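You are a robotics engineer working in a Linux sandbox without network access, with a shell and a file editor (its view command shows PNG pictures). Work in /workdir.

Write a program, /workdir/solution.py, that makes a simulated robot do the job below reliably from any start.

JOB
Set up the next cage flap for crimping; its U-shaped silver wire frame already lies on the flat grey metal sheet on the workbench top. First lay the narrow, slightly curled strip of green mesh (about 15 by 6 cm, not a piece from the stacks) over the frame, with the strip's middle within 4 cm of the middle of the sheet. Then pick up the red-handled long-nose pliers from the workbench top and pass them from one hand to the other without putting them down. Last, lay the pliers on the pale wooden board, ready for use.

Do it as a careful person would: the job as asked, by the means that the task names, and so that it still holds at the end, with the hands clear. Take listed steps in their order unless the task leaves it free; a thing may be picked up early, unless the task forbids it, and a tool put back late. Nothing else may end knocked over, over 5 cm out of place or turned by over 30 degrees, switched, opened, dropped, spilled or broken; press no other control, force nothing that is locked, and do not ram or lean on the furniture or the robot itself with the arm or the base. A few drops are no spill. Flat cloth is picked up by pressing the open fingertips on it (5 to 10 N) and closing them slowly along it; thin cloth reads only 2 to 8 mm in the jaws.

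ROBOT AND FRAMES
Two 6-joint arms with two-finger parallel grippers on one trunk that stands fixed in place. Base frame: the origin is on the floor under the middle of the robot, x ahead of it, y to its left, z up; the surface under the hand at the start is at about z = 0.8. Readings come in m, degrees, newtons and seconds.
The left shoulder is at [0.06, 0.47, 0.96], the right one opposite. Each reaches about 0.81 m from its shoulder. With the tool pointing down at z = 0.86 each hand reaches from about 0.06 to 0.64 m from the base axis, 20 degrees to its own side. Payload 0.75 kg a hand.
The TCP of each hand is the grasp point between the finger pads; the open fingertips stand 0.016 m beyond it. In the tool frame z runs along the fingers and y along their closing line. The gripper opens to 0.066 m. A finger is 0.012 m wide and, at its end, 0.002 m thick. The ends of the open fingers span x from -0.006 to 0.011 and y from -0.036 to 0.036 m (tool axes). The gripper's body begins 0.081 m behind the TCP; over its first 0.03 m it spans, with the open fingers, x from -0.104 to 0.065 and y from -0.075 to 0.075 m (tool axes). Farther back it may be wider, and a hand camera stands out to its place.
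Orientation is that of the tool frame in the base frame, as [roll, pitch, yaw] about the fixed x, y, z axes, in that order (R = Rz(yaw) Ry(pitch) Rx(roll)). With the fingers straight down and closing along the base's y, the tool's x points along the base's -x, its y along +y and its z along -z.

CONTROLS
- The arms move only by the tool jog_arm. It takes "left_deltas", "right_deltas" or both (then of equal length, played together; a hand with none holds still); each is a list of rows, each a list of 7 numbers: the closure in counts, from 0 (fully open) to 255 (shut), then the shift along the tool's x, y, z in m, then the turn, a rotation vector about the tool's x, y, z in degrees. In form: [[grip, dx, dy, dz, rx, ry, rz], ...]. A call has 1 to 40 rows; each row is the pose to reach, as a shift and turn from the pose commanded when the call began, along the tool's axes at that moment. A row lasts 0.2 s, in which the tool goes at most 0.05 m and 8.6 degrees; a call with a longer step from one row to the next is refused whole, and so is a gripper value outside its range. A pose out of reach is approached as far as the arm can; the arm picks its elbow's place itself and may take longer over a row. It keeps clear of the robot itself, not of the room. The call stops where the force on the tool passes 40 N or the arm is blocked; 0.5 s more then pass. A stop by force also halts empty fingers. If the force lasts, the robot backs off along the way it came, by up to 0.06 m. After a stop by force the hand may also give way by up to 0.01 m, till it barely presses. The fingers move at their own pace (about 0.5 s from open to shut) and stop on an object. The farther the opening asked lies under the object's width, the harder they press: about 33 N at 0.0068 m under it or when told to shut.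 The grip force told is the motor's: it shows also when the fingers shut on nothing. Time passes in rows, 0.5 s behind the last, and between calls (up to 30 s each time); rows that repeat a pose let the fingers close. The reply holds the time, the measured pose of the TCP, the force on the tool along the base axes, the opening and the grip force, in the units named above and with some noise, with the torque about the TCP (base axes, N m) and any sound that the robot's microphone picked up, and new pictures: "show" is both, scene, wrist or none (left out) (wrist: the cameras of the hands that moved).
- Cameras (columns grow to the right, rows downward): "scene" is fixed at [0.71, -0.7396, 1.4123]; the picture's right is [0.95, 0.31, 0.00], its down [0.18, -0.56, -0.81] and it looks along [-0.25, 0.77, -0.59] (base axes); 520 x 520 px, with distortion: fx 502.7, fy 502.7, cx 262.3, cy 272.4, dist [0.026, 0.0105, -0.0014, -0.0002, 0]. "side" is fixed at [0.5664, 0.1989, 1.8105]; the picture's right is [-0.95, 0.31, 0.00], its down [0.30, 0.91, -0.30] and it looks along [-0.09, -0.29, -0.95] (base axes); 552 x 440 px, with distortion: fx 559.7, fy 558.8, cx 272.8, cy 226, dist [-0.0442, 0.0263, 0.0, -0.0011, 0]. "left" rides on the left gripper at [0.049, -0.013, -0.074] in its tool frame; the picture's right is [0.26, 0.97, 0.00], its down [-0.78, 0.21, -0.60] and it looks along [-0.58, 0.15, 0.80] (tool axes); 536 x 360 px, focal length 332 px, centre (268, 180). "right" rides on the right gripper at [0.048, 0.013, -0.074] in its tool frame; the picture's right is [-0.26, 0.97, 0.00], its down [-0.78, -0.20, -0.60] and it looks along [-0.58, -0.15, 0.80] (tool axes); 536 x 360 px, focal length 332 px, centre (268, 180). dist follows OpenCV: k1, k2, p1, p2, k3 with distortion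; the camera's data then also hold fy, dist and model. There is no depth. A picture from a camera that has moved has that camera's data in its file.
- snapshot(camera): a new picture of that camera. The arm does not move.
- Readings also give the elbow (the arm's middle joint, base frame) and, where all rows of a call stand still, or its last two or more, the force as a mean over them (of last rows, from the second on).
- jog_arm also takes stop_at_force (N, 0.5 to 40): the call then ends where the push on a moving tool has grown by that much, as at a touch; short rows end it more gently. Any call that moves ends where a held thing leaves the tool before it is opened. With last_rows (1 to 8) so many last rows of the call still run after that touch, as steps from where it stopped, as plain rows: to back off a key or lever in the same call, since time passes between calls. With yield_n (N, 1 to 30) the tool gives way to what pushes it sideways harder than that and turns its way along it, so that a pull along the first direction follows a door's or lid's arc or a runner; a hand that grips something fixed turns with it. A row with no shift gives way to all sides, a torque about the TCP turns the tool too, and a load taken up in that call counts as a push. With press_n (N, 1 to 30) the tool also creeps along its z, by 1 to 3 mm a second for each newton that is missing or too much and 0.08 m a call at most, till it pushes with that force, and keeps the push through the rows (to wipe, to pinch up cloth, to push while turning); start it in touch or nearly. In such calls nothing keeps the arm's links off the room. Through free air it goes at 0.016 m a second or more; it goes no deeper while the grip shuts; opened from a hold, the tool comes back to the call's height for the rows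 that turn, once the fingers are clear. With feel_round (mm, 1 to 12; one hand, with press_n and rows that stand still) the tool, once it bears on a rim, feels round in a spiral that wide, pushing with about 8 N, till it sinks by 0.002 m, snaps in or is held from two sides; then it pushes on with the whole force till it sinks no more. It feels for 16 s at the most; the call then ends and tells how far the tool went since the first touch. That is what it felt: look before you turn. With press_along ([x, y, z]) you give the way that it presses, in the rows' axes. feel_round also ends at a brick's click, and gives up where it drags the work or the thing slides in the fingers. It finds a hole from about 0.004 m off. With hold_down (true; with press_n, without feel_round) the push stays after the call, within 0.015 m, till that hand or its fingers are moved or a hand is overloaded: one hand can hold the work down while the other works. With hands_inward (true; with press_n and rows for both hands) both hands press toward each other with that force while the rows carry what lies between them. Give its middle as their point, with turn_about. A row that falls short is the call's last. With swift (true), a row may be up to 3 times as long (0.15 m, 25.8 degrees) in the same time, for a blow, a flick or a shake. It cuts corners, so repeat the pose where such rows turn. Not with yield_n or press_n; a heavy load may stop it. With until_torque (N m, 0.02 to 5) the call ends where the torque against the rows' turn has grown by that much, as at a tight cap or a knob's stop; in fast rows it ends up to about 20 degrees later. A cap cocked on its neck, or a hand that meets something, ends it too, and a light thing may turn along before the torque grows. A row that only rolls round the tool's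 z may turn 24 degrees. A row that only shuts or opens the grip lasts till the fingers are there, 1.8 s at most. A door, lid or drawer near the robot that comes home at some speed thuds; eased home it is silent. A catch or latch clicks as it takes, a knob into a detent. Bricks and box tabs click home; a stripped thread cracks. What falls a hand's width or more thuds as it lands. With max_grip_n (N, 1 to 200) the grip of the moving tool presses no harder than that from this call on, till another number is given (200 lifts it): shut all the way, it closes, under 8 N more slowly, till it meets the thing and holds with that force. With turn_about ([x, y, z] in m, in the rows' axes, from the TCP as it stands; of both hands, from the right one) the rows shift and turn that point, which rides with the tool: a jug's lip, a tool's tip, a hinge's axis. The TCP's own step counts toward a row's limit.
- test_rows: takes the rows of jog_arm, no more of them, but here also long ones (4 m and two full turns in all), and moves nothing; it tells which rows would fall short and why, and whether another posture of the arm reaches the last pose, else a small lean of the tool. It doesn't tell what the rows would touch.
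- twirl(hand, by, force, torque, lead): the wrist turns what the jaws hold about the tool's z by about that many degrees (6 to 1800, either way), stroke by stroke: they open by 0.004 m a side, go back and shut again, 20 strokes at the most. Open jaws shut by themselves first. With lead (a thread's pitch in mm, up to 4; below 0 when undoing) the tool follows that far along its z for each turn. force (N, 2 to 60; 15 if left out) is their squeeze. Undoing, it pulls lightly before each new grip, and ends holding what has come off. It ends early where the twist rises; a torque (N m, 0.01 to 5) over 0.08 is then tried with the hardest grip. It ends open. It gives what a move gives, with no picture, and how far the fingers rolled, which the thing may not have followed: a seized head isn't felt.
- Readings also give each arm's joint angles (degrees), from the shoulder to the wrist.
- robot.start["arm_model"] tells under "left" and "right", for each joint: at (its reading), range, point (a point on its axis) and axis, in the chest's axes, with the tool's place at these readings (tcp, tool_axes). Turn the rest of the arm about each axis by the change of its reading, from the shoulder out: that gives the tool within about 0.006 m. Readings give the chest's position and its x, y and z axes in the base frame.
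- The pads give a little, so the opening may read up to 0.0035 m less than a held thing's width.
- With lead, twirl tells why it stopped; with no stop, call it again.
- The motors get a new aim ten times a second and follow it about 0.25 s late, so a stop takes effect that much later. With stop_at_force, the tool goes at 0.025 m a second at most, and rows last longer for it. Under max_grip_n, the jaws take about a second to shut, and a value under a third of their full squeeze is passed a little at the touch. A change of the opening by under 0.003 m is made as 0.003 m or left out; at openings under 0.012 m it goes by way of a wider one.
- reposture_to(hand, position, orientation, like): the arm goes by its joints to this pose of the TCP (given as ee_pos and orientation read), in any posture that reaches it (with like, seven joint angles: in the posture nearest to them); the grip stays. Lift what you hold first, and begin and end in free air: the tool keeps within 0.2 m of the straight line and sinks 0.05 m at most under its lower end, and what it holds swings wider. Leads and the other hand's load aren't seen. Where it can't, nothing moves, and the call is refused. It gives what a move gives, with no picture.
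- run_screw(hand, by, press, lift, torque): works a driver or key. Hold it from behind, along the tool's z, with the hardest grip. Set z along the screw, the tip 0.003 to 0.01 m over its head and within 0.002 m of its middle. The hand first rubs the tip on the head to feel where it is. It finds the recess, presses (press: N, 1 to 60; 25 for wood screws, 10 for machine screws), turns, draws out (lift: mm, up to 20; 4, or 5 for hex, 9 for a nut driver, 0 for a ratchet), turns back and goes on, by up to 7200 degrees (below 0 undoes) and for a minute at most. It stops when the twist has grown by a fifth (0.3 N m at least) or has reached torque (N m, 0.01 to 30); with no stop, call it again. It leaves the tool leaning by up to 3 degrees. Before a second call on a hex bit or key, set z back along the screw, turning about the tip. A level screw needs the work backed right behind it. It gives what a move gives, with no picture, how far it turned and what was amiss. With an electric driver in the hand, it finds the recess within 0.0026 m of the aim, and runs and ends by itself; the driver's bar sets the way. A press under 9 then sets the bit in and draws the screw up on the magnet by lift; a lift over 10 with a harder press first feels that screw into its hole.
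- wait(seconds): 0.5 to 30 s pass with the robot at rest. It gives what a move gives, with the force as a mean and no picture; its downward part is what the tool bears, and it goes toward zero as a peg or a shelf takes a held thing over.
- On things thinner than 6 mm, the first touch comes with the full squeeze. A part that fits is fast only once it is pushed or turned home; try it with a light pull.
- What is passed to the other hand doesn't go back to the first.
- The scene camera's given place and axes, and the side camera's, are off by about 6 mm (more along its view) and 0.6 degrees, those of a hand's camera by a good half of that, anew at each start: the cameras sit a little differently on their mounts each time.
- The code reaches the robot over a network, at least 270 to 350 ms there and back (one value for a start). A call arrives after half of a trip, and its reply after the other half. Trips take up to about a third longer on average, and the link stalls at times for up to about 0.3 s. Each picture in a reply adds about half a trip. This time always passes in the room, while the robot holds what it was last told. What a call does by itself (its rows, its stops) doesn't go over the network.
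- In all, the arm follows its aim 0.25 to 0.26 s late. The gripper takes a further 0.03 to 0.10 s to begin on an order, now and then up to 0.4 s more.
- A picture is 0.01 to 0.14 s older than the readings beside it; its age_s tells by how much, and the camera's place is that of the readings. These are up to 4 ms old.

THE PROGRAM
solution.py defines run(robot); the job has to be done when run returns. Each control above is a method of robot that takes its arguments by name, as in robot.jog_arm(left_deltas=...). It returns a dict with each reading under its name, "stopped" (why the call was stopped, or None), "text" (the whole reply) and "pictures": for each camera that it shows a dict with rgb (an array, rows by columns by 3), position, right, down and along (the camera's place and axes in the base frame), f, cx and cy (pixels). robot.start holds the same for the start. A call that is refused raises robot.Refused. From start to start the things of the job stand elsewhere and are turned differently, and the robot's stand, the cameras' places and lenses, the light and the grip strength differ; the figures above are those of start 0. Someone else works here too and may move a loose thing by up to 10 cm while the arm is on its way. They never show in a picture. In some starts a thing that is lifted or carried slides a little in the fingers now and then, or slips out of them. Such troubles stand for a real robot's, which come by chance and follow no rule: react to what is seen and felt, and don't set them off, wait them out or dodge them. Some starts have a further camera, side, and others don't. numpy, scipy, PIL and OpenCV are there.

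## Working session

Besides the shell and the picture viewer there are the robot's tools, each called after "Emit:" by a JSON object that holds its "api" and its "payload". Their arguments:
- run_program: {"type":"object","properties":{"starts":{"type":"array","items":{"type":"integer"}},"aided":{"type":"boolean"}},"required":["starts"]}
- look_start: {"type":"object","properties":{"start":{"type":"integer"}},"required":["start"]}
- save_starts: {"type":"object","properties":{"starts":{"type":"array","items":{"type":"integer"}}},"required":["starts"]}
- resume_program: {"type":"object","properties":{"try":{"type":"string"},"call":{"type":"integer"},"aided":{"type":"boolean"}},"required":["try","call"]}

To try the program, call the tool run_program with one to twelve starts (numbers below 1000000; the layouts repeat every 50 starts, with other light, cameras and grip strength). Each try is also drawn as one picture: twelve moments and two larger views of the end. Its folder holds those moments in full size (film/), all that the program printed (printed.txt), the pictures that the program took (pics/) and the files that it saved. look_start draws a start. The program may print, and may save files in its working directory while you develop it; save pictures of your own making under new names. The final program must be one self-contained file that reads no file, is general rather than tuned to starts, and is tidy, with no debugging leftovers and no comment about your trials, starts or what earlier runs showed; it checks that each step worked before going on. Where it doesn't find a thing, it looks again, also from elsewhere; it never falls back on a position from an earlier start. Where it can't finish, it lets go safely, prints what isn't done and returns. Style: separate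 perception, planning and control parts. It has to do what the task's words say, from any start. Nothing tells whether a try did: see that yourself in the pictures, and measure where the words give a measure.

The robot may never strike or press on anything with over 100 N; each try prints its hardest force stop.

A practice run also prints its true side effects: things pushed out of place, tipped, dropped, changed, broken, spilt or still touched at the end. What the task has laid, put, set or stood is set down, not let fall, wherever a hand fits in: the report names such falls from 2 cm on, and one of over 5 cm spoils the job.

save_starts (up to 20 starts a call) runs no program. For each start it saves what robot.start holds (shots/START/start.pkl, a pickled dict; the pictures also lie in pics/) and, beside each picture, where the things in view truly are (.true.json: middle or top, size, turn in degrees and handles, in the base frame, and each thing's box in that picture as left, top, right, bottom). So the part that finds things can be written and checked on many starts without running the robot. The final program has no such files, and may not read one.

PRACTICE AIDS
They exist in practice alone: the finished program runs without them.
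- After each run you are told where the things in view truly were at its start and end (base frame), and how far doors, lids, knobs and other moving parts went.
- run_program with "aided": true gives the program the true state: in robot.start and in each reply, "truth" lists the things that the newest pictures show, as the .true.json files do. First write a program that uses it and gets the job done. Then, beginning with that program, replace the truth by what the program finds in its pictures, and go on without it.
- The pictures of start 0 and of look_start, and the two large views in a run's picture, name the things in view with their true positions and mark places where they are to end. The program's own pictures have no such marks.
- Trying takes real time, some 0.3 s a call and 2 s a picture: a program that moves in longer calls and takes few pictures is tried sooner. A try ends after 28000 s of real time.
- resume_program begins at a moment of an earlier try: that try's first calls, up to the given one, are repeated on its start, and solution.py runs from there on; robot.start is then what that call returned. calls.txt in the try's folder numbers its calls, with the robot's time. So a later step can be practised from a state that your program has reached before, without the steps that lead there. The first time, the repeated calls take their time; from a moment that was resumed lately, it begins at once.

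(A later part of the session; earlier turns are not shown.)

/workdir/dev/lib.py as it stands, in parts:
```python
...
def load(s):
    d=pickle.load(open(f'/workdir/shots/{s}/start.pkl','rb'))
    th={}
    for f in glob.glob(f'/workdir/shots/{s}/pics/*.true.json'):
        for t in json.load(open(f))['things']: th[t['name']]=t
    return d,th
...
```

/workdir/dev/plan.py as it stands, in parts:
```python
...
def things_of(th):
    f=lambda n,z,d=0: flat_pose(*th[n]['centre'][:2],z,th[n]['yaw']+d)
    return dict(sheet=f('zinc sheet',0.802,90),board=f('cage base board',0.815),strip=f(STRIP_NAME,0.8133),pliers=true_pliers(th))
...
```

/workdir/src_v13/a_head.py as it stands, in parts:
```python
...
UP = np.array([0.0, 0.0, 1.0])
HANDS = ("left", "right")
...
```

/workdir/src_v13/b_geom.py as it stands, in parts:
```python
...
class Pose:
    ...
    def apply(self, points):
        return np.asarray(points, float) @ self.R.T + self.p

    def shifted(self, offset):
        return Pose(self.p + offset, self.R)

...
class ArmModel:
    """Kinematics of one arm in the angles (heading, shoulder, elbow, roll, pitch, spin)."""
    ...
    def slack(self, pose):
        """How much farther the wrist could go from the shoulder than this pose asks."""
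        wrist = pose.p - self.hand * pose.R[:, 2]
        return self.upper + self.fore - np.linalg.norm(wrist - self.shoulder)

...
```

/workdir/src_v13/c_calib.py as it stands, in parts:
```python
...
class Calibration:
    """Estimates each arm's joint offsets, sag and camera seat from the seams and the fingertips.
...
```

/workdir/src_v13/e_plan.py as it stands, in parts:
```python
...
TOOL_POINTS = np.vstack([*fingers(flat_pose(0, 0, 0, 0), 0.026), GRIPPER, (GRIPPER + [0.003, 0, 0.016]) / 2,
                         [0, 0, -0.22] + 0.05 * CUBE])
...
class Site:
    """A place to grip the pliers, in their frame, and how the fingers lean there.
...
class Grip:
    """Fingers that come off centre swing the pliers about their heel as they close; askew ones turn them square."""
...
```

```bash
cd /workdir && python3 dev/plan.py "[0]"; ls runs/071_start0 runs/072_start0 | head -30; cat runs/072_start0/printed.txt | tail -5; tail -40 runs/072_start0/notes.txt | cut -c1-220; echo; tail -30 runs/071_start0/notes.txt | cut -c1-220
```

```text
 0 sr | l END t38 k0.0 s0 e0 p128 cinf || t51 lay 1.0 e41 m44 RIGHT ........ board [0.33, 0.16] 84 2s
runs/071_start0:
calls.txt
film
film.png
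notes.txt
pics
printed.txt
solution.py
table.txt

runs/072_start0:
calls.txt
film
film.png
notes.txt
pics
printed.txt
solution.py
table.txt
70 trace [1] 0.004 -> None err [ 8.3 -3.1 -0.8] dz -7.0 2.9 F [15.9, -3.2, -13.7] e55 p0
71 trace [1] 0.004 -> None err [ 8.5 -3.5 -1.6] dz -6.8 2.0 F [-5.6, 5.6, 12.8] e51 p-1
72 trace [1] 0.004 -> None err [-15.4  -3.5   0.7] dz 13.3 2.9 F [-5.9, 3.6, 14.1] e43 p-1
73 trace [1] 0.004 -> None err [-2.2 -3.5 -1.1] dz 2.5 2.4 F [-4.7, 3.6, 14.2] e42 p-0
74 trace [1] 0.004 -> None err [-1.1 -7.2 -2.4] dz 2.1 3.3 F [-8.3, 1.3, 13.9] e39 p1
75 trace [1] 0.003 -> None err [1.5 1.2 3.1] dz -2.8 1.3 F [-23.8, 20.3, 6.5] e33 p7
76 trace [1] 0.003 -> None err [-12.1   0.8  -1. ] dz 11.2 0.6 F [20.9, -18.4, -5.1] e31 p7
77 trace [1] 0.003 -> None err [1.2 1.5 2. ] dz -2.0 1.5 F [0.0, -1.1, 5.5] e30 p8
78 trace [1] 0.003 -> None err [-2.7  1.4  0.5] dz 2.1 1.3 F [-13.0, 13.1, 11.7] e28 p8
79 trace [1] 0.003 -> None err [-8.9  0.9 -1.7] dz 8.7 0.7 F [-6.4, 4.4, 6.7] e27 p8
80 trace [2] 0.008 -> None err [-5.7  3.   1.7] dz 4.2 0.9 F [19.4, -20.9, -7.3] e46 p6
81 swing (0.627,0.013,0.850 y141 t64) -> None err [-15.8  -2.3   3.9] dz 12.5 3.6 F [0.8, -1.8, 3.5] e47 p2
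82 trace [1] 0.004 -> None err [ 6.4 -3.2  1.7] dz -6.6 1.3 F [18.4, -16.3, -9.1] e56 p3
83 trace [1] 0.004 -> None err [-0.  -1.4  0.1] dz -0.0 1.5 F [-14.0, 17.9, 6.2] e50 p1
84 trace [1] 0.004 -> None err [ 0.9  0.4 -0.2] dz -0.7 1.2 F [-12.9, 19.9, 8.0] e46 p0
85 trace [1] 0.004 -> None err [-5.8 -2.8  0.5] dz 5.0 1.6 F [-10.8, 20.5, 8.4] e41 p-0
86 trace [1] 0.004 -> None err [-5.  -2.2 -0.3] dz 4.6 2.1 F [-11.4, 22.2, 8.9] e38 p-1
87 trace [1] 0.003 -> None err [-3.  -0.1  0. ] dz 2.6 0.9 F [-17.9, 21.9, 6.7] e36 p-3
88 trace [1] 0.003 -> None err [-2.4  1.  -0.5] dz 2.4 0.7 F [-28.7, 15.2, 5.8] e35 p-4
   ! 89 jog_arm ['left hand out of reach, approached as far as the arm can: row 5 (row 5: joint 4, 6 at its end (1 is at the shoulder); short by 0.004 m and 3.0 degrees)']
89 trace [1] 0.003 RAISED the left hand was stopped: out of reach
91 trace [1] 0.003 -> None err [-13.8  -2.6  -2.4] dz 13.4 3.3 F [-8.0, 20.2, 14.1] e32 p-2
92 trace [1] 0.003 -> None err [-19.1  -7.   -4.4] dz 19.1 4.4 F [-1.9, 10.1, 16.1] e31 p-1
   ! 93 jog_arm ["left hand out of reach, approached as far as the arm can: row 19 (row 19: the arm can't take that pose from this posture; short by 0.008 m and 1.0 degrees)"]
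93 trace [2] 0.008 RAISED the left hand was stopped: out of reach
95 swing (0.627,0.013,0.850 y141 t66) -> None err [ 9.2 -3.5  2.5] dz -9.4 1.8 F [20.0, -18.0, -9.8] e50 p3
96 trace [1] 0.004 -> None err [-0.9 -3.4 -0.8] dz 1.1 1.5 F [18.8, -17.1, -9.0] e57 p6
97 trace [1] 0.004 -> None err [ 2.8 -1.9 -0. ] dz -2.6 1.4 F [-17.7, 14.5, 5.6] e52 p5
98 trace [1] 0.004 -> None err [ 1.3 -1.1  0.2] dz -1.2 1.1 F [-18.1, 16.0, 6.9] e47 p3
99 trace [1] 0.004 -> None err [-0.3  0.8 -0.2] dz 0.3 1.0 F [-15.7, 19.9, 7.1] e42 p1
100 trace [1] 0.004 -> None err [-0.  -2.4 -0.3] dz 0.2 1.1 F [-14.5, 21.0, 7.6] e39 p-0
101 trace [1] 0.003 -> None err [-2.4 -2.4 -0.3] dz 2.3 1.4 F [-14.1, 22.6, 9.3] e37 p-1
102 trace [1] 0.003 -> None err [-5.2 -2.7 -1.1] dz 5.2 1.1 F [-13.6, 23.1, 10.2] e36 p-1
103 trace [1] 0.003 -> None err [-8.8 -2.2 -1.7] dz 8.7 1.1 F [-11.7, 20.3, 12.7] e34 p-2
104 trace [1] 0.003 -> None err [-18.6  -1.2  -1.1] dz 17.4 3.1 F [-2.2, 8.0, 15.9] e32 p0
105 trace [1] 0.003 -> None err [-23.3  -1.5  -1.4] dz 21.9 3.4 F [0.3, -0.4, 6.1] e29 p-0
   ! 106 jog_arm ["left hand out of reach, approached as far as the arm can: row 17 (row 17: the arm can't take that pose from this posture; short by 0.009 m and 0.0 degrees)"]
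106 trace [2] 0.008 RAISED the left hand was stopped: out of reach
108 trace [2] 0.008 -> None err [ 8.8 -0.6  2. ] dz -8.9 1.5 F [10.6, -18.7, -11.8] e54 p2
109 swing (0.220,0.380,1.080 y180 t10) -> None err [ 2.6  0.7 -4.7] dz 5.1 1.5 F [9.4, -5.5, 4.4] e101 p102

113 follow . RAISED the left hand was stopped: stopped in row 10 (left hand): the force on the tool passed its limit at 40 N (the readings are from after the stop); the commanded pose is now the measured one
113 lever [1] 0.003 RAISED the left hand was stopped: stopped in row 10 (left hand): the force on the tool passed its limit at 40 N (the readings are from after the stop); the commanded pose is now the measured one
   ! 114 reposture_to ['stops so far: 27, the hardest at 40 N']
   ! 115 jog_arm ['stops so far: 28, the hardest at 40 N', 'stopped in row 7 (left hand): the force on the tool passed its limit at 40 N (the readings are from after the stop); the commanded pose is now the measured one'
115 follow . RAISED the left hand was stopped: stopped in row 7 (left hand): the force on the tool passed its limit at 40 N (the readings are from after the stop); the commanded pose is now the measured one
115 lever [1] 0.003 RAISED the left hand was stopped: stopped in row 7 (left hand): the force on the tool passed its limit at 40 N (the readings are from after the stop); the commanded pose is now the measured one
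   ! 116 reposture_to ['stops so far: 28, the hardest at 40 N']
   ! 117 jog_arm ['stops so far: 29, the hardest at 40 N', 'stopped in row 8 (left hand): the force on the tool passed its limit at 40 N (the readings are from after the stop); the commanded pose is now the measured one'
117 follow . RAISED the left hand was stopped: stopped in row 8 (left hand): the force on the tool passed its limit at 40 N (the readings are from after the stop); the commanded pose is now the measured one
117 lever [1] 0.003 RAISED the left hand was stopped: stopped in row 8 (left hand): the force on the tool passed its limit at 40 N (the readings are from after the stop); the commanded pose is now the measured one
   ! 118 reposture_to ['stops so far: 29, the hardest at 40 N']
   ! 119 jog_arm ['stops so far: 30, the hardest at 40 N', 'stopped in row 7 (left hand): the force on the tool passed its limit at 40 N (the readings are from after the stop); the commanded pose is now the measured one'
119 follow . RAISED the left hand was stopped: stopped in row 7 (left hand): the force on the tool passed its limit at 40 N (the readings are from after the stop); the commanded pose is now the measured one
119 lever [1] 0.003 RAISED the left hand was stopped: stopped in row 7 (left hand): the force on the tool passed its limit at 40 N (the readings are from after the stop); the commanded pose is now the measured one
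   ! 120 reposture_to ['stops so far: 30, the hardest at 40 N']
   ! 121 jog_arm ['stops so far: 30, the hardest at 40 N']
121 follow . -> None [-0.   0.7  0.7  0.1  0.1 -0. ] F15
121 lever [1] 0.006 -> None err [14.1 -0.1  5.3] dz -14.8 1.4 F [9.9, -8.2, -7.9] e19 p23
   ! 122 jog_arm ['stops so far: 30, the hardest at 40 N']
122 follow . -> None [-0.   0.8 -0.2 -0.   0.2 -0.1] F8
122 lever [1] 0.02 -> None err [15.2 -0.3 -5.6] dz -9.5 0.8 F [-0.1, 1.0, -7.5] e19 p35
   ! 123 jog_arm ['stops so far: 30, the hardest at 40 N']
123 follow . -> None [ 0.   0.4  0.2  0.2 -0.1 -0.1] F8
   ! 124 jog_arm ['stops so far: 30, the hardest at 40 N']
124 follow [10] -> None [-0.   0.7 -0.3 -0.   0.5  0. ] F29
124 trace [2] 0.008 -> None err [ 5.7 -0.3  4.6] dz -7.3 0.9 F [22.6, -17.2, -4.1] e44 p30
   ! 125 jog_arm ['stops so far: 30, the hardest at 40 N']
125 follow [20] -> None [-0.1 -1.4 -0.  -0.2 -0.2 -0.2] F12
125 swing (0.220,0.380,1.080 y180 t10) -> None err [ 3.3 -0.  -4.1] dz 4.6 1.6 F [9.2, -5.6, 4.8] e101 p102
   ! 126 jog_arm ['stops so far: 30, the hardest at 40 N']
```

```bash
cd /workdir && cat > dev/an70.py <<'E'
exec(open('dev/plan.py').read().split("if __name__")[0])
d,th=lib.load(0); C=Calibration(d,{h:ArmModel(d,h) for h in HANDS}); T=things_of(th)
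P=T['pliers']; m=C.models['left']; print(P.p.round(4),P.yaw, th['long-nose pliers'])
print('tip',np.linalg.norm((P.apply([0.052,0,0])-m.shoulder)[:2]))
for u in (0.041,0.045,0.049):
  for tilt in (54,59,62,65):
    o=[]
    for sw in (0,-5,-10):
        g=Grip('left',Site(u,0,180.,0.03),tilt,0,sw); t=(P@g.hold).shifted(0.002*UP); o.append(round(m.slack(t)*1e3,1))
    print(u,tilt,o,'lowest body',(t.apply(TOOL_POINTS)[16:,2].min()-0.8).round(4))
E
python3 dev/an70.py
```

```text
[0.8 0.  0.8] 156.0 {'name': 'long-nose pliers', 'centre': [0.777, 0.01, 0.807], 'size': [0.152, 0.034, 0.014], 'yaw': 156.0, 'tilt': 0, 'foot_top_z': [0.799, 0.815], 'box': [132, 286, 164, 335]}
tip 0.7783832461997869
0.041 54 [np.float64(-19.6), np.float64(-15.7), np.float64(-14.8)] lowest body 0.0118
0.041 59 [np.float64(-10.1), np.float64(-6.0), np.float64(-5.1)] lowest body 0.0043
0.041 62 [np.float64(-5.3), np.float64(-1.0), np.float64(-0.1)] lowest body -0.0027
0.041 65 [np.float64(-1.2), np.float64(3.2), np.float64(4.1)] lowest body -0.0097
0.045 54 [np.float64(-15.7), np.float64(-11.7), np.float64(-10.8)] lowest body 0.0118
0.045 59 [np.float64(-6.2), np.float64(-2.0), np.float64(-1.1)] lowest body 0.0043
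0.045 62 [np.float64(-1.4), np.float64(2.9), np.float64(3.8)] lowest body -0.0027
0.045 65 [np.float64(2.7), np.float64(7.2), np.float64(8.1)] lowest body -0.0097
0.049 54 [np.float64(-11.8), np.float64(-7.7), np.float64(-6.8)] lowest body 0.0118
0.049 59 [np.float64(-2.4), np.float64(2.0), np.float64(2.9)] lowest body 0.0043
0.049 62 [np.float64(2.5), np.float64(6.9), np.float64(7.8)] lowest body -0.0027
0.049 65 [np.float64(6.6), np.float64(11.1), np.float64(12.1)] lowest body -0.0097
```

```bash
cd /workdir && python3 - <<'E'
import random,glob
used={int(p.split('start')[1]) for p in glob.glob('runs/*_start*')}
r=random.SystemRandom(); out=[]
while len(out)<10:
    n=r.randrange(1000,1000000)
    if n not in used and n%50 not in [k%50 for k in out]: out.append(n)
print(out,[n%50 for n in out])
E
cmp solution.py runs/086_start40/solution.py && echo unchanged
```

```text
[679496, 66242, 841636, 558901, 595204, 516787, 166216, 899025, 420984, 353030] [46, 42, 36, 1, 4, 37, 16, 25, 34, 30]
unchanged
```

Emit:
{"api": "run_program", "payload": {"starts": [679496,66242,841636,558901,595204,516787,166216,899025,420984,353030]}}

```text
start 679496: the program ran to its end; ended at 274 s after 116 calls; force stops 0; side effects: none; picture: runs/088_start679496/film.png
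truly, at the start (base frame, m): curled fifteen by six centimetre mesh panel middle [0.297, -0.008, 0.807], turned 172.0 degrees; zinc sheet middle [0.41, -0.23, 0.801], turned -90.0 degrees; long-nose pliers middle [0.608, -0.028, 0.807], turned 103.0 degrees; cage base board middle [0.311, 0.239, 0.807], turned 83.0 degrees; wire frame middle [0.451, -0.209, 0.803], turned -90.0 degrees; long-nose pliers handle middle [0.591, -0.054, 0.807], turned to 0.0 degrees (shut 0.0, open 30.0); bottle cap middle [0.589, -0.431, 0.995], turned -70.0 degrees; finished mesh flap middle [0.598, 0.294, 0.822], turned 138.0 degrees; water bottle middle [0.589, -0.431, 0.899], turned -70.0 degrees; finished mesh flap middle [0.597, 0.302, 0.829], turned 138.0 degrees; finished mesh flap middle [0.601, 0.296, 0.825], turned 137.0 degrees; finished mesh flap middle [0.602, 0.304, 0.836], turned 139.0 degrees; finished mesh flap middle [0.597, 0.306, 0.832], turned 134.0 degrees; finished mesh flap middle [0.594, 0.293, 0.812], turned 136.0 degrees; finished mesh flap middle [0.59, 0.299, 0.815], turned 135.0 degrees; finished mesh flap middle [0.592, 0.295, 0.808], turned 137.0 degrees
truly, at the end (base frame, m): curled fifteen by six centimetre mesh panel middle [0.404, -0.219, 0.81], turned -1.0 degrees; zinc sheet middle [0.41, -0.23, 0.801], turned -90.0 degrees; long-nose pliers middle [0.323, 0.238, 0.822], turned 84.0 degrees; cage base board middle [0.311, 0.239, 0.807], turned 83.0 degrees; long-nose pliers handle middle [0.297, 0.219, 0.822], turned to 0.6 degrees (shut 0.0, open 30.0); wire frame middle [0.451, -0.209, 0.803], turned -90.0 degrees; bottle cap middle [0.589, -0.431, 0.995], turned -70.0 degrees; water bottle middle [0.589, -0.431, 0.899], turned -70.0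 degrees
truly, parts that move: long-nose pliers handle turns from 0 (shut) to 30 (open) degrees: 0 at the start, 0 to 0.6 on the way, 0.6 at the end; row of wire tips turns from 0 (shut) to 120 (open) degrees: -0 at the start, -0 to -0 on the way, -0 at the end; row of wire tips turns from 0 (shut) to 120 (open) degrees: -0 at the start, -0 to -0 on the way, -0 at the end; row of wire tips turns from 0 (shut) to 120 (open) degrees: -0 at the start, -0 to -0 on the way, -0 at the end; row of wire tips turns from 0 (shut) to 120 (open) degrees: -0 at the start, -0 to -0 on the way, -0 at the end; row of wire tips turns from 0 (shut) to 120 (open) degrees: -0 at the start, -0 to -0 on the way, -0 at the end; row of wire tips turns from 0 (shut) to 120 (open) degrees: -0 at the start, -0 to -0 on the way, -0 at the end; row of wire tips turns from 0 (shut) to 120 (open) degrees: -0 at the start, -0 to -0 on the way, -0 at the end
Done: the strip lies over the frame, and the pliers changed hands and lie on the board.

start 66242: the program ran to its end; ended at 339 s after 143 calls; force stops 0; side effects: none; picture: runs/088_start66242/film.png
truly, at the start (base frame, m): curled fifteen by six centimetre mesh panel middle [0.419, 0.083, 0.807], turned 176.0 degrees; zinc sheet middle [0.41, -0.23, 0.801], turned -90.0 degrees; long-nose pliers middle [0.67, -0.114, 0.807], turned 95.0 degrees; cage base board middle [0.312, 0.205, 0.807], turned 179.0 degrees; wire frame middle [0.451, -0.209, 0.803], turned -90.0 degrees; long-nose pliers handle middle [0.649, -0.137, 0.807], turned to 0.0 degrees (shut 0.0, open 30.0); bottle cap middle [0.589, -0.431, 0.995], turned -70.0 degrees; water bottle middle [0.589, -0.431, 0.899], turned -70.0 degrees
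truly, at the end (base frame, m): curled fifteen by six centimetre mesh panel middle [0.404, -0.218, 0.81], turned 180.0 degrees; zinc sheet middle [0.41, -0.23, 0.801], turned -90.0 degrees; long-nose pliers middle [0.321, 0.213, 0.822], turned 177.0 degrees; cage base board middle [0.312, 0.205, 0.807], turned 179.0 degrees; long-nose pliers handle middle [0.341, 0.189, 0.822], turned to 0.1 degrees (shut 0.0, open 30.0); wire frame middle [0.451, -0.209, 0.803], turned -90.0 degrees; bottle cap middle [0.589, -0.431, 0.995], turned -70.0 degrees; water bottle middle [0.589, -0.431, 0.899], turned -70.0 degrees
truly, parts that move: long-nose pliers handle turns from 0 (shut) to 30 (open) degrees: 0 at the start, 0 to 0.9 on the way, 0.1 at the end; row of wire tips turns from 0 (shut) to 120 (open) degrees: -0 at the start, -0 to -0 on the way, -0 at the end; row of wire tips turns from 0 (shut) to 120 (open) degrees: -0 at the start, -0 to -0 on the way, -0 at the end
Done: the strip lies over the frame, and the pliers changed hands and lie on the board.

start 841636: the program ran to its end; ended at 353 s after 156 calls; force stops 0; side effects: none; picture: runs/088_start841636/film.png
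truly, at the start (base frame, m): curled fifteen by six centimetre mesh panel middle [0.418, -0.058, 0.807], turned -94.0 degrees; zinc sheet middle [0.46, -0.23, 0.801], turned -90.0 degrees; long-nose pliers middle [0.716, -0.015, 0.807], turned -111.0 degrees; cage base board middle [0.43, 0.15, 0.807], turned 0.0 degrees; wire frame middle [0.501, -0.209, 0.803], turned -90.0 degrees; bottle cap middle [0.639, -0.431, 0.995], turned -70.0 degrees; water bottle middle [0.639, -0.431, 0.899], turned -70.0 degrees
truly, at the end (base frame, m): curled fifteen by six centimetre mesh panel middle [0.453, -0.218, 0.81], turned 179.0 degrees; zinc sheet middle [0.46, -0.23, 0.801], turned -90.0 degrees; long-nose pliers middle [0.43, 0.139, 0.822], turned -2.0 degrees; cage base board middle [0.43, 0.15, 0.807], turned 0.0 degrees; wire frame middle [0.501, -0.209, 0.803], turned -90.0 degrees; long-nose pliers handle middle [0.41, 0.163, 0.822], turned to 0.0 degrees (shut 0.0, open 30.0); bottle cap middle [0.639, -0.431, 0.995], turned -70.0 degrees
truly, parts that move: long-nose pliers handle turns from 0 (shut) to 30 (open) degrees: 0 at the start, 0 to 0.6 on the way, 0 at the end
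Trying again: the right hand was stopped: stopped in row 11 (right hand): the held thing left the tool; the commanded pose is now the measured one.
Trying again: the right hand was stopped: stopped in row 26 (right hand): the held thing left the tool; the commanded pose is now the measured one.
Done: the strip lies over the frame, and the pliers changed hands and lie on the board.

start 558901: the program ran to its end; ended at 226 s after 100 calls; force stops 0; side effects: none; picture: runs/088_start558901/film.png
truly, at the start (base frame, m): curled fifteen by six centimetre mesh panel middle [0.372, -0.031, 0.807], turned 165.0 degrees; zinc sheet middle [0.41, -0.23, 0.801], turned -90.0 degrees; long-nose pliers middle [0.676, -0.107, 0.807], turned 68.0 degrees; cage base board middle [0.308, 0.221, 0.807], turned -85.0 degrees; wire frame middle [0.451, -0.209, 0.803], turned -90.0 degrees; long-nose pliers handle middle [0.646, -0.118, 0.807], turned to 0.0 degrees (shut 0.0, open 30.0); bottle cap middle [0.589, -0.431, 0.995], turned -70.0 degrees; water bottle middle [0.589, -0.431, 0.899], turned -70.0 degrees; finished mesh flap middle [0.598, 0.294, 0.822], turned 138.0 degrees; finished mesh flap middle [0.597, 0.302, 0.829], turned 138.0 degrees; finished mesh flap middle [0.601, 0.296, 0.825], turned 137.0 degrees; finished mesh flap middle [0.602, 0.304, 0.836], turned 139.0 degrees; finished mesh flap middle [0.597, 0.306, 0.832], turned 134.0 degrees; finished mesh flap middle [0.594, 0.293, 0.812], turned 136.0 degrees; finished mesh flap middle [0.59, 0.299, 0.815], turned 135.0 degrees; finished mesh flap middle [0.592, 0.295, 0.808], turned 137.0 degrees
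truly, at the end (base frame, m): curled fifteen by six centimetre mesh panel middle [0.401, -0.219, 0.81], turned 0.0 degrees; zinc sheet middle [0.41, -0.23, 0.801], turned -90.0 degrees; long-nose pliers middle [0.318, 0.219, 0.822], turned 81.0 degrees; cage base board middle [0.308, 0.221, 0.807], turned -85.0 degrees; long-nose pliers handle middle [0.291, 0.202, 0.822], turned to 1.3 degrees (shut 0.0, open 30.0); wire frame middle [0.451, -0.209, 0.803], turned -90.0 degrees; bottle cap middle [0.589, -0.431, 0.995], turned -70.0 degrees; water bottle middle [0.589, -0.431, 0.899], turned -70.0 degrees
truly, parts that move: long-nose pliers handle turns from 0 (shut) to 30 (open) degrees: 0 at the start, 0 to 1.3 on the way, 1.3 at the end; row of wire tips turns from 0 (shut) to 120 (open) degrees: -0 at the start, -0 to -0 on the way, -0 at the end; row of wire ends turns from 0 (shut) to 100 (open) degrees: 0 at the start, 0 to 0 on the way, 0 at the end
Done: the strip lies over the frame, and the pliers changed hands and lie on the board.

start 595204: the program ran to its end; ended at 214 s after 98 calls; force stops 0; side effects: none; picture: runs/088_start595204/film.png
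truly, at the start (base frame, m): curled fifteen by six centimetre mesh panel middle [0.321, -0.026, 0.807], turned 64.0 degrees; zinc sheet middle [0.41, -0.23, 0.801], turned -90.0 degrees; long-nose pliers middle [0.618, -0.027, 0.807], turned -178.0 degrees; cage base board middle [0.35, 0.194, 0.807], turned 95.0 degrees; wire frame middle [0.451, -0.209, 0.803], turned -90.0 degrees; bottle cap middle [0.589, -0.431, 0.995], turned -70.0 degrees; long-nose pliers handle middle [0.639, -0.05, 0.807], turned to 0.0 degrees (shut 0.0, open 30.0); water bottle middle [0.589, -0.431, 0.899], turned -70.0 degrees; finished mesh flap middle [0.598, 0.294, 0.822], turned 138.0 degrees; finished mesh flap middle [0.597, 0.302, 0.829], turned 138.0 degrees; finished mesh flap middle [0.601, 0.296, 0.825], turned 137.0 degrees; finished mesh flap middle [0.594, 0.293, 0.812], turned 136.0 degrees; finished mesh flap middle [0.59, 0.299, 0.815], turned 135.0 degrees; finished mesh flap middle [0.602, 0.304, 0.836], turned 139.0 degrees; finished mesh flap middle [0.597, 0.306, 0.832], turned 134.0 degrees; finished mesh flap middle [0.592, 0.295, 0.808], turned 137.0 degrees
truly, at the end (base frame, m): curled fifteen by six centimetre mesh panel middle [0.402, -0.22, 0.81], turned 0.0 degrees; zinc sheet middle [0.41, -0.23, 0.801], turned -90.0 degrees; long-nose pliers middle [0.34, 0.191, 0.822], turned -85.0 degrees; cage base board middle [0.35, 0.194, 0.807], turned 95.0 degrees; long-nose pliers handle middle [0.361, 0.214, 0.822], turned to 0.0 degrees (shut 0.0, open 30.0); wire frame middle [0.451, -0.209, 0.803], turned -90.0 degrees; bottle cap middle [0.589, -0.431, 0.995], turned -70.0 degrees; water bottle middle [0.589, -0.431, 0.899], turned -70.0 degrees
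truly, parts that move: long-nose pliers handle turns from 0 (shut) to 30 (open) degrees: 0 at the start, 0 to 0 on the way, 0 at the end; row of wire tips turns from 0 (shut) to 120 (open) degrees: -0 at the start, -0 to -0 on the way, -0 at the end; row of wire tips turns from 0 (shut) to 120 (open) degrees: -0 at the start, -0 to -0 on the way, -0 at the end; row of wire tips turns from 0 (shut) to 120 (open) degrees: -0 at the start, -0 to -0 on the way, -0 at the end; row of wire tips turns from 0 (shut) to 120 (open) degrees: -0 at the start, -0 to -0 on the way, -0 at the end; row of wire tips turns from 0 (shut) to 120 (open) degrees: -0 at the start, -0 to -0 on the way, -0 at the end; row of wire tips turns from 0 (shut) to 120 (open) degrees: -0 at the start, -0 to -0 on the way, -0 at the end; row of wire tips turns from 0 (shut) to 120 (open) degrees: -0 at the start, -0 to -0 on the way, -0 at the end
Done: the strip lies over the frame, and the pliers changed hands and lie on the board.

start 516787: the program ran to its end; ended at 258 s after 117 calls; force stops 0; side effects: none; picture: runs/088_start516787/film.png
truly, at the start (base frame, m): curled fifteen by six centimetre mesh panel middle [0.331, -0.122, 0.807], turned -28.0 degrees; zinc sheet middle [0.41, -0.28, 0.801], turned -90.0 degrees; long-nose pliers middle [0.634, -0.075, 0.807], turned -91.0 degrees; cage base board middle [0.361, 0.092, 0.807], turned -89.0 degrees; wire frame middle [0.451, -0.259, 0.803], turned -90.0 degrees; water bottle middle [0.589, -0.481, 0.899], turned -70.0 degrees
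truly, at the end (base frame, m): curled fifteen by six centimetre mesh panel middle [0.401, -0.27, 0.81], turned 179.0 degrees; zinc sheet middle [0.41, -0.28, 0.801], turned -90.0 degrees; long-nose pliers middle [0.35, 0.091, 0.822], turned -90.0 degrees; cage base board middle [0.358, 0.092, 0.807], turned -89.0 degrees; wire frame middle [0.451, -0.259, 0.803], turned -90.0 degrees; long-nose pliers handle middle [0.373, 0.112, 0.822], turned to 0.0 degrees (shut 0.0, open 30.0); water bottle middle [0.589, -0.481, 0.899], turned -70.0 degrees
truly, parts that move: long-nose pliers handle turns from 0 (shut) to 30 (open) degrees: 0 at the start, 0 to 0.5 on the way, 0 at the end; row of wire tips turns from 0 (shut) to 120 (open) degrees: -0 at the start, -0 to -0 on the way, -0 at the end; row of wire tips turns from 0 (shut) to 120 (open) degrees: -0 at the start, -0 to -0 on the way, -0 at the end; row of wire tips turns from 0 (shut) to 120 (open) degrees: -0 at the start, -0 to -0 on the way, -0 at the end; row of wire tips turns from 0 (shut) to 120 (open) degrees: -0 at the start, -0 to -0 on the way, -0 at the end; row of wire ends turns from 0 (shut) to 100 (open) degrees: -0 at the start, -0 to -0 on the way, -0 at the end; row of wire tips turns from 0 (shut) to 120 (open) degrees: -0 at the start, -0 to -0 on the way, -0 at the end; row of wire tips turns from 0 (shut) to 120 (open) degrees: -0 at the start, -0 to -0 on the way, -0 at the end
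Done: the strip lies over the frame, and the pliers changed hands and lie on the board.

start 166216: the program ran to its end; ended at 232 s after 104 calls; force stops 0; side effects: none; picture: runs/088_start166216/film.png
truly, at the start (base frame, m): curled fifteen by six centimetre mesh panel middle [0.382, -0.028, 0.807], turned 145.0 degrees; zinc sheet middle [0.46, -0.23, 0.801], turned -90.0 degrees; long-nose pliers middle [0.571, -0.008, 0.807], turned -135.0 degrees; cage base board middle [0.43, 0.15, 0.807], turned 0.0 degrees; wire frame middle [0.501, -0.209, 0.803], turned -90.0 degrees; long-nose pliers handle middle [0.603, -0.009, 0.807], turned to 0.0 degrees (shut 0.0, open 30.0); bottle cap middle [0.639, -0.431, 0.995], turned -70.0 degrees; water bottle middle [0.639, -0.431, 0.899], turned -70.0 degrees
truly, at the end (base frame, m): curled fifteen by six centimetre mesh panel middle [0.453, -0.218, 0.81], turned 0.0 degrees; zinc sheet middle [0.46, -0.23, 0.801], turned -90.0 degrees; long-nose pliers middle [0.428, 0.137, 0.822], turned -1.0 degrees; cage base board middle [0.43, 0.15, 0.807], turned 0.0 degrees; wire frame middle [0.501, -0.209, 0.803], turned -90.0 degrees; long-nose pliers handle middle [0.407, 0.161, 0.822], turned to 0.4 degrees (shut 0.0, open 30.0); bottle cap middle [0.639, -0.431, 0.995], turned -70.0 degrees
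truly, parts that move: long-nose pliers handle turns from 0 (shut) to 30 (open) degrees: 0 at the start, 0 to 0.4 on the way, 0.4 at the end
Done: the strip lies over the frame, and the pliers changed hands and lie on the board.

start 899025: the program ran to its end; ended at 264 s after 124 calls; force stops 0; side effects: none; picture: runs/088_start899025/film.png
truly, at the start (base frame, m): curled fifteen by six centimetre mesh panel middle [0.356, -0.063, 0.807], turned 61.0 degrees; zinc sheet middle [0.41, -0.28, 0.801], turned -90.0 degrees; long-nose pliers middle [0.568, -0.052, 0.807], turned 163.0 degrees; cage base board middle [0.38, 0.1, 0.807], turned 0.0 degrees; wire frame middle [0.451, -0.259, 0.803], turned -90.0 degrees; long-nose pliers handle middle [0.581, -0.081, 0.807], turned to 0.0 degrees (shut 0.0, open 30.0)
truly, at the end (base frame, m): curled fifteen by six centimetre mesh panel middle [0.407, -0.268, 0.81], turned 0.0 degrees; zinc sheet middle [0.41, -0.28, 0.801], turned -90.0 degrees; long-nose pliers middle [0.385, 0.09, 0.822], turned 0.0 degrees; cage base board middle [0.38, 0.1, 0.807], turned 0.0 degrees; wire frame middle [0.451, -0.259, 0.803], turned -90.0 degrees; long-nose pliers handle middle [0.364, 0.114, 0.822], turned to 0.3 degrees (shut 0.0, open 30.0); water bottle middle [0.589, -0.481, 0.899], turned -70.0 degrees
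truly, parts that move: long-nose pliers handle turns from 0 (shut) to 30 (open) degrees: 0 at the start, 0 to 0.5 on the way, 0.3 at the end; row of wire tips turns from 0 (shut) to 120 (open) degrees: -0 at the start, -0 to -0 on the way, -0 at the end; row of wire tips turns from 0 (shut) to 120 (open) degrees: -0 at the start, -0 to -0 on the way, -0 at the end; row of wire tips turns from 0 (shut) to 120 (open) degrees: -0 at the start, -0 to -0 on the way, -0 at the end; row of wire tips turns from 0 (shut) to 120 (open) degrees: -0 at the start, -0 to -0 on the way, -0 at the end; row of wire tips turns from 0 (shut) to 120 (open) degrees: -0 at the start, -0 to -0 on the way, -0 at the end; row of wire tips turns from 0 (shut) to 120 (open) degrees: -0 at the start, -0 to -0 on the way, -0 at the end; row of wire tips turns from 0 (shut) to 120 (open) degrees: -0 at the start, -0 to -0 on the way, -0 at the end
Trying again: the right hand was stopped: stopped in row 10 (right hand): the held thing left the tool; the commanded pose is now the measured one.
Done: the strip lies over the frame, and the pliers changed hands and lie on the board.

start 420984: the program ran to its end; ended at 261 s after 116 calls; force stops 0; side effects: none; picture: runs/088_start420984/film.png
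truly, at the start (base frame, m): curled fifteen by six centimetre mesh panel middle [0.336, -0.061, 0.807], turned 22.0 degrees; zinc sheet middle [0.41, -0.23, 0.801], turned -90.0 degrees; long-nose pliers middle [0.674, -0.125, 0.807], turned 134.0 degrees; cage base board middle [0.329, 0.163, 0.807], turned 74.0 degrees; wire frame middle [0.451, -0.209, 0.803], turned -90.0 degrees; bottle cap middle [0.589, -0.431, 0.995], turned -70.0 degrees; water bottle middle [0.589, -0.431, 0.899], turned -70.0 degrees; long-nose pliers handle middle [0.672, -0.156, 0.807], turned to 0.0 degrees (shut 0.0, open 30.0); finished mesh flap middle [0.597, 0.294, 0.822], turned 138.0 degrees; mesh square middle [0.741, 0.133, 0.848], turned -90.0 degrees; finished mesh flap middle [0.596, 0.302, 0.829], turned 138.0 degrees; finished mesh flap middle [0.601, 0.296, 0.825], turned 137.0 degrees; mesh square middle [0.742, 0.133, 0.846], turned -90.0 degrees; finished mesh flap middle [0.594, 0.294, 0.812], turned 136.0 degrees; mesh square middle [0.742, 0.134, 0.844], turned -90.0 degrees; finished mesh flap middle [0.602, 0.304, 0.836], turned 139.0 degrees
truly, at the end (base frame, m): curled fifteen by six centimetre mesh panel middle [0.404, -0.224, 0.81], turned -1.0 degrees; zinc sheet middle [0.41, -0.23, 0.801], turned -90.0 degrees; long-nose pliers middle [0.321, 0.167, 0.822], turned -104.0 degrees; cage base board middle [0.329, 0.163, 0.807], turned 74.0 degrees; long-nose pliers handle middle [0.349, 0.181, 0.822], turned to 0.2 degrees (shut 0.0, open 30.0); wire frame middle [0.451, -0.209, 0.803], turned -90.0 degrees; bottle cap middle [0.589, -0.431, 0.995], turned -70.0 degrees; water bottle middle [0.589, -0.431, 0.899], turned -70.0 degrees
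truly, parts that move: long-nose pliers handle turns from 0 (shut) to 30 (open) degrees: 0 at the start, 0 to 0.7 on the way, 0.2 at the end; row of wire tips turns from 0 (shut) to 120 (open) degrees: -0 at the start, -0 to -0 on the way, -0 at the end; row of wire tips turns from 0 (shut) to 120 (open) degrees: -0 at the start, -0 to -0 on the way, -0 at the end
Done: the strip lies over the frame, and the pliers changed hands and lie on the board.

start 353030: the program ran to its end; ended at 239 s after 104 calls; force stops 0; side effects: none; picture: runs/088_start353030/film.png
truly, at the start (base frame, m): curled fifteen by six centimetre mesh panel middle [0.362, -0.005, 0.807], turned 154.0 degrees; zinc sheet middle [0.41, -0.23, 0.801], turned -90.0 degrees; long-nose pliers middle [0.672, -0.121, 0.807], turned -177.0 degrees; cage base board middle [0.356, 0.197, 0.807], turned 95.0 degrees; wire frame middle [0.451, -0.209, 0.803], turned -90.0 degrees; finished mesh flap middle [0.598, 0.294, 0.822], turned 138.0 degrees; finished mesh flap middle [0.597, 0.302, 0.829], turned 138.0 degrees; finished mesh flap middle [0.601, 0.296, 0.825], turned 137.0 degrees; finished mesh flap middle [0.602, 0.304, 0.836], turned 139.0 degrees; finished mesh flap middle [0.597, 0.306, 0.832], turned 134.0 degrees; finished mesh flap middle [0.594, 0.293, 0.812], turned 136.0 degrees; finished mesh flap middle [0.59, 0.299, 0.815], turned 135.0 degrees; finished mesh flap middle [0.592, 0.295, 0.808], turned 137.0 degrees; finished mesh flap middle [0.591, 0.311, 0.819], turned 131.0 degrees; finished mesh flap middle [0.591, 0.298, 0.802], turned 131.0 degrees; finished mesh flap middle [0.593, 0.299, 0.805], turned 133.0 degrees
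truly, at the end (base frame, m): curled fifteen by six centimetre mesh panel middle [0.388, -0.218, 0.809], turned 0.0 degrees; zinc sheet middle [0.41, -0.23, 0.801], turned -90.0 degrees; long-nose pliers middle [0.35, 0.197, 0.822], turned -83.0 degrees; cage base board middle [0.355, 0.197, 0.807], turned 96.0 degrees; long-nose pliers handle middle [0.371, 0.221, 0.822], turned to 0.9 degrees (shut 0.0, open 30.0); wire frame middle [0.451, -0.209, 0.803], turned -90.0 degrees; bottle cap middle [0.589, -0.431, 0.995], turned -70.0 degrees; water bottle middle [0.589, -0.431, 0.899], turned -70.0 degrees
truly, parts that move: row of wire ends turns from 0 (shut) to 100 (open) degrees: -0 at the start, -0 to -0 on the way, -0 at the end; row of wire ends turns from 0 (shut) to 100 (open) degrees: 0 at the start, 0 to 0 on the way, 0 at the end; row of wire tips turns from 0 (shut) to 120 (open) degrees: -0 at the start, -0 to -0 on the way, -0 at the end; long-nose pliers handle turns from 0 (shut) to 30 (open) degrees: 0 at the start, 0 to 0.9 on the way, 0.9 at the end
Done: the strip lies over the frame, and the pliers changed hands and lie on the board.
```

```bash
cd /workdir && for s in 841636 899025; do echo == $s; awk '{printf "%s:%s:%s ", $1,$2,substr($4,1,4)}' runs/088_start$s/calls.txt | tr ' ' '\n' | sed -n 28,125p | tr '\n' ' '; echo; ls runs/088_start$s/pics | grep png | tail -n +17 | tr '\n' ' '; echo; done
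python3 - <<'E'
import cv2, glob, numpy as np
def tile(p, label):
    im=cv2.imread(p); im=cv2.resize(im,(int(im.shape[1]*200/im.shape[0]),200))
    out=np.zeros((200,300,3),np.uint8); out[:,:min(300,im.shape[1])]=im[:,:300]
    cv2.putText(out,label,(4,16),0,0.5,(0,255,255),1); return out
S=[679496, 66242, 841636, 558901, 595204, 516787, 166216, 899025, 420984, 353030]
for name,ss in (('chk_d.png',S[:5]),('chk_e.png',S[5:])):
    rows=[]
    for s in ss:
        f=[p for p in sorted(glob.glob(f'runs/088_start{s}/pics/*.png')) if 'left' in p or 'right' in p]
        rows.append(np.hstack([tile(f[k],f'{s} {f[k].split("/")[-1][:-4]}') for k in (-6,-4,-3,-2,-1)]))
    cv2.imwrite(name,np.vstack(rows))
D=[((.404,-.219),(.41,-.23)),((.404,-.218),(.41,-.23)),((.453,-.218),(.46,-.23)),((.401,-.219),(.41,-.23)),((.402,-.22),(.41,-.23)),((.401,-.27),(.41,-.28)),((.453,-.218),(.46,-.23)),((.407,-.268),(.41,-.28)),((.404,-.224),(.41,-.23)),((.388,-.218),(.41,-.23))]
print([round(100*np.hypot(*np.subtract(a,b)),1) for a,b in D])
E
```

```text
== 841636
28:69.2:jog_ 29:69.5:snap 30:72.6:jog_ 31:72.9:snap 32:76.0:jog_ 33:76.3:snap 34:78.2:jog_ 35:78.5:snap 36:80.8:jog_ 37:83.4:jog_ 38:85.6:jog_ 39:86.6:jog_ 40:91.6:jog_ 41:92.8:jog_ 42:93.2:snap 43:93.7:snap 44:95.7:jog_ 45:97.3:jog_ 46:98.6:jog_ 47:101.8:jog_ 48:103.1:jog_ 49:105.6:jog_ 50:105.9:snap 51:109.7:jog_ 52:112.8:jog_ 53:113.1:snap 54:116.6:jog_ 55:121.0:jog_ 56:121.3:snap 57:124.9:jog_ 58:125.2:snap 59:127.2:jog_ 60:130.1:jog_ 61:131.9:jog_ 62:133.7:jog_ 63:135.3:jog_ 64:136.7:jog_ 65:137.9:jog_ 66:142.1:jog_ 67:143.5:jog_ 68:146.6:jog_ 69:148.0:jog_ 70:152.2:jog_ 71:152.6:snap 72:156.1:jog_ 73:156.3:snap 74:158.4:jog_ 75:161.5:jog_ 76:163.5:jog_ 77:165.5:jog_ 78:167.3:jog_ 79:168.7:jog_ 80:170.1:jog_ 81:175.9:jog_ 82:179.2:jog_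 83:180.2:repo 84:181.7:jog_ 85:184.7:jog_ 86:186.1:jog_ 87:188.9:jog_ 88:193.4:jog_ 89:198.8:jog_ 90:199.1:snap 91:204.4:jog_ 92:204.7:snap 93:210.5:jog_ 94:213.7:jog_ 95:215.7:jog_ 96:217.9:jog_ 97:219.4:jog_ 98:220.9:jog_ 99:222.1:jog_ 100:225.2:jog_ 101:232.0:jog_ 102:233.0:repo 103:234.4:jog_ 104:237.4:jog_ 105:238.8:jog_ 106:242.8:jog_ 107:249.7:jog_ 108:250.1:snap 109:253.8:jog_ 110:254.2:snap 111:257.7:jog_ 112:258.0:snap 113:261.7:jog_ 114:263.7:jog_ 115:265.6:jog_ 116:267.8:jog_ 117:269.6:jog_ 118:269.9:snap 119:272.2:jog_ 120:272.6:snap 121:274.2:jog_ 122:278.5:jog_ 123:280.0:jog_ 124:283.9:jog_ 125:284.2:snap 
034_scene.png 035_side.png 038_right.png 040_right.png 043_right.png 045_right.png 054_scene.png 055_side.png 064_right.png 068_left.png 072_right.png 074_right.png 090_right.png 093_right.png 114_right.png 116_right.png 136_right.png 138_right.png 140_right.png 147_right.png 149_right.png 155_left.png 157_left.png 162_left.png 164_left.png 166_left.png 170_left.png 176_scene.png 177_side.png 184_left.png 188_right.png 
== 899025
28:68.7:jog_ 29:69.0:snap 30:72.3:jog_ 31:72.6:snap 32:74.8:jog_ 33:75.1:snap 34:77.0:jog_ 35:77.3:snap 36:78.9:jog_ 37:79.9:jog_ 38:80.2:snap 39:82.7:jog_ 40:85.6:jog_ 41:87.8:jog_ 42:91.0:jog_ 43:92.0:repo 44:94.2:jog_ 45:95.8:jog_ 46:99.0:jog_ 47:100.2:jog_ 48:103.2:jog_ 49:106.7:jog_ 50:106.9:snap 51:110.7:jog_ 52:111.0:snap 53:113.3:jog_ 54:113.6:snap 55:115.5:jog_ 56:116.6:jog_ 57:116.9:snap 58:118.5:jog_ 59:118.8:snap 60:121.3:jog_ 61:123.8:jog_ 62:126.0:jog_ 63:128.2:jog_ 64:128.5:snap 65:128.9:snap 66:130.9:jog_ 67:132.5:jog_ 68:133.7:jog_ 69:136.8:jog_ 70:138.0:jog_ 71:141.2:jog_ 72:141.5:snap 73:146.0:jog_ 74:149.2:jog_ 75:149.5:snap 76:153.1:jog_ 77:157.1:jog_ 78:157.4:snap 79:162.9:jog_ 80:163.2:snap 81:167.5:jog_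 82:169.7:jog_ 83:171.7:jog_ 84:173.7:jog_ 85:175.4:jog_ 86:175.7:snap 87:178.0:jog_ 88:178.3:snap 89:180.1:jog_ 90:188.9:jog_ 91:190.9:jog_ 92:195.1:jog_ 93:195.4:snap 94:201.0:jog_ 95:202.5:jog_ 96:203.7:jog_ 97:203.9:snap 98:205.7:jog_ 99:207.4:jog_ 100:209.6:jog_ 101:209.9:snap 102:211.9:jog_ 103:212.2:snap 104:213.7:jog_ 105:216.7:jog_ 106:218.2:jog_ 107:218.5:snap 108:223.9:jog_ 109:225.6:jog_ 110:234.5:jog_ 111:237.5:jog_ 112:237.7:snap 113:238.2:snap 114:240.5:jog_ 115:242.1:jog_ 116:243.5:jog_ 117:246.5:jog_ 118:247.8:jog_ 119:251.8:jog_ 120:252.1:snap 121:255.8:jog_ 122:259.2:jog_ 123:259.5:snap 124:263.4:jog_ 
034_scene.png 035_side.png 038_right.png 040_right.png 043_right.png 045_right.png 049_right.png 065_right.png 067_right.png 070_right.png 073_right.png 075_right.png 082_scene.png 083_side.png 091_right.png 095_left.png 099_right.png 101_right.png 108_right.png 111_right.png 117_left.png 122_left.png 126_left.png 129_left.png 133_left.png 140_scene.png 141_side.png 149_left.png 152_right.png 
[np.float64(1.3), np.float64(1.3), np.float64(1.4), np.float64(1.4), np.float64(1.3), np.float64(1.3), np.float64(1.4), np.float64(1.2), np.float64(0.8), np.float64(2.5)]
```

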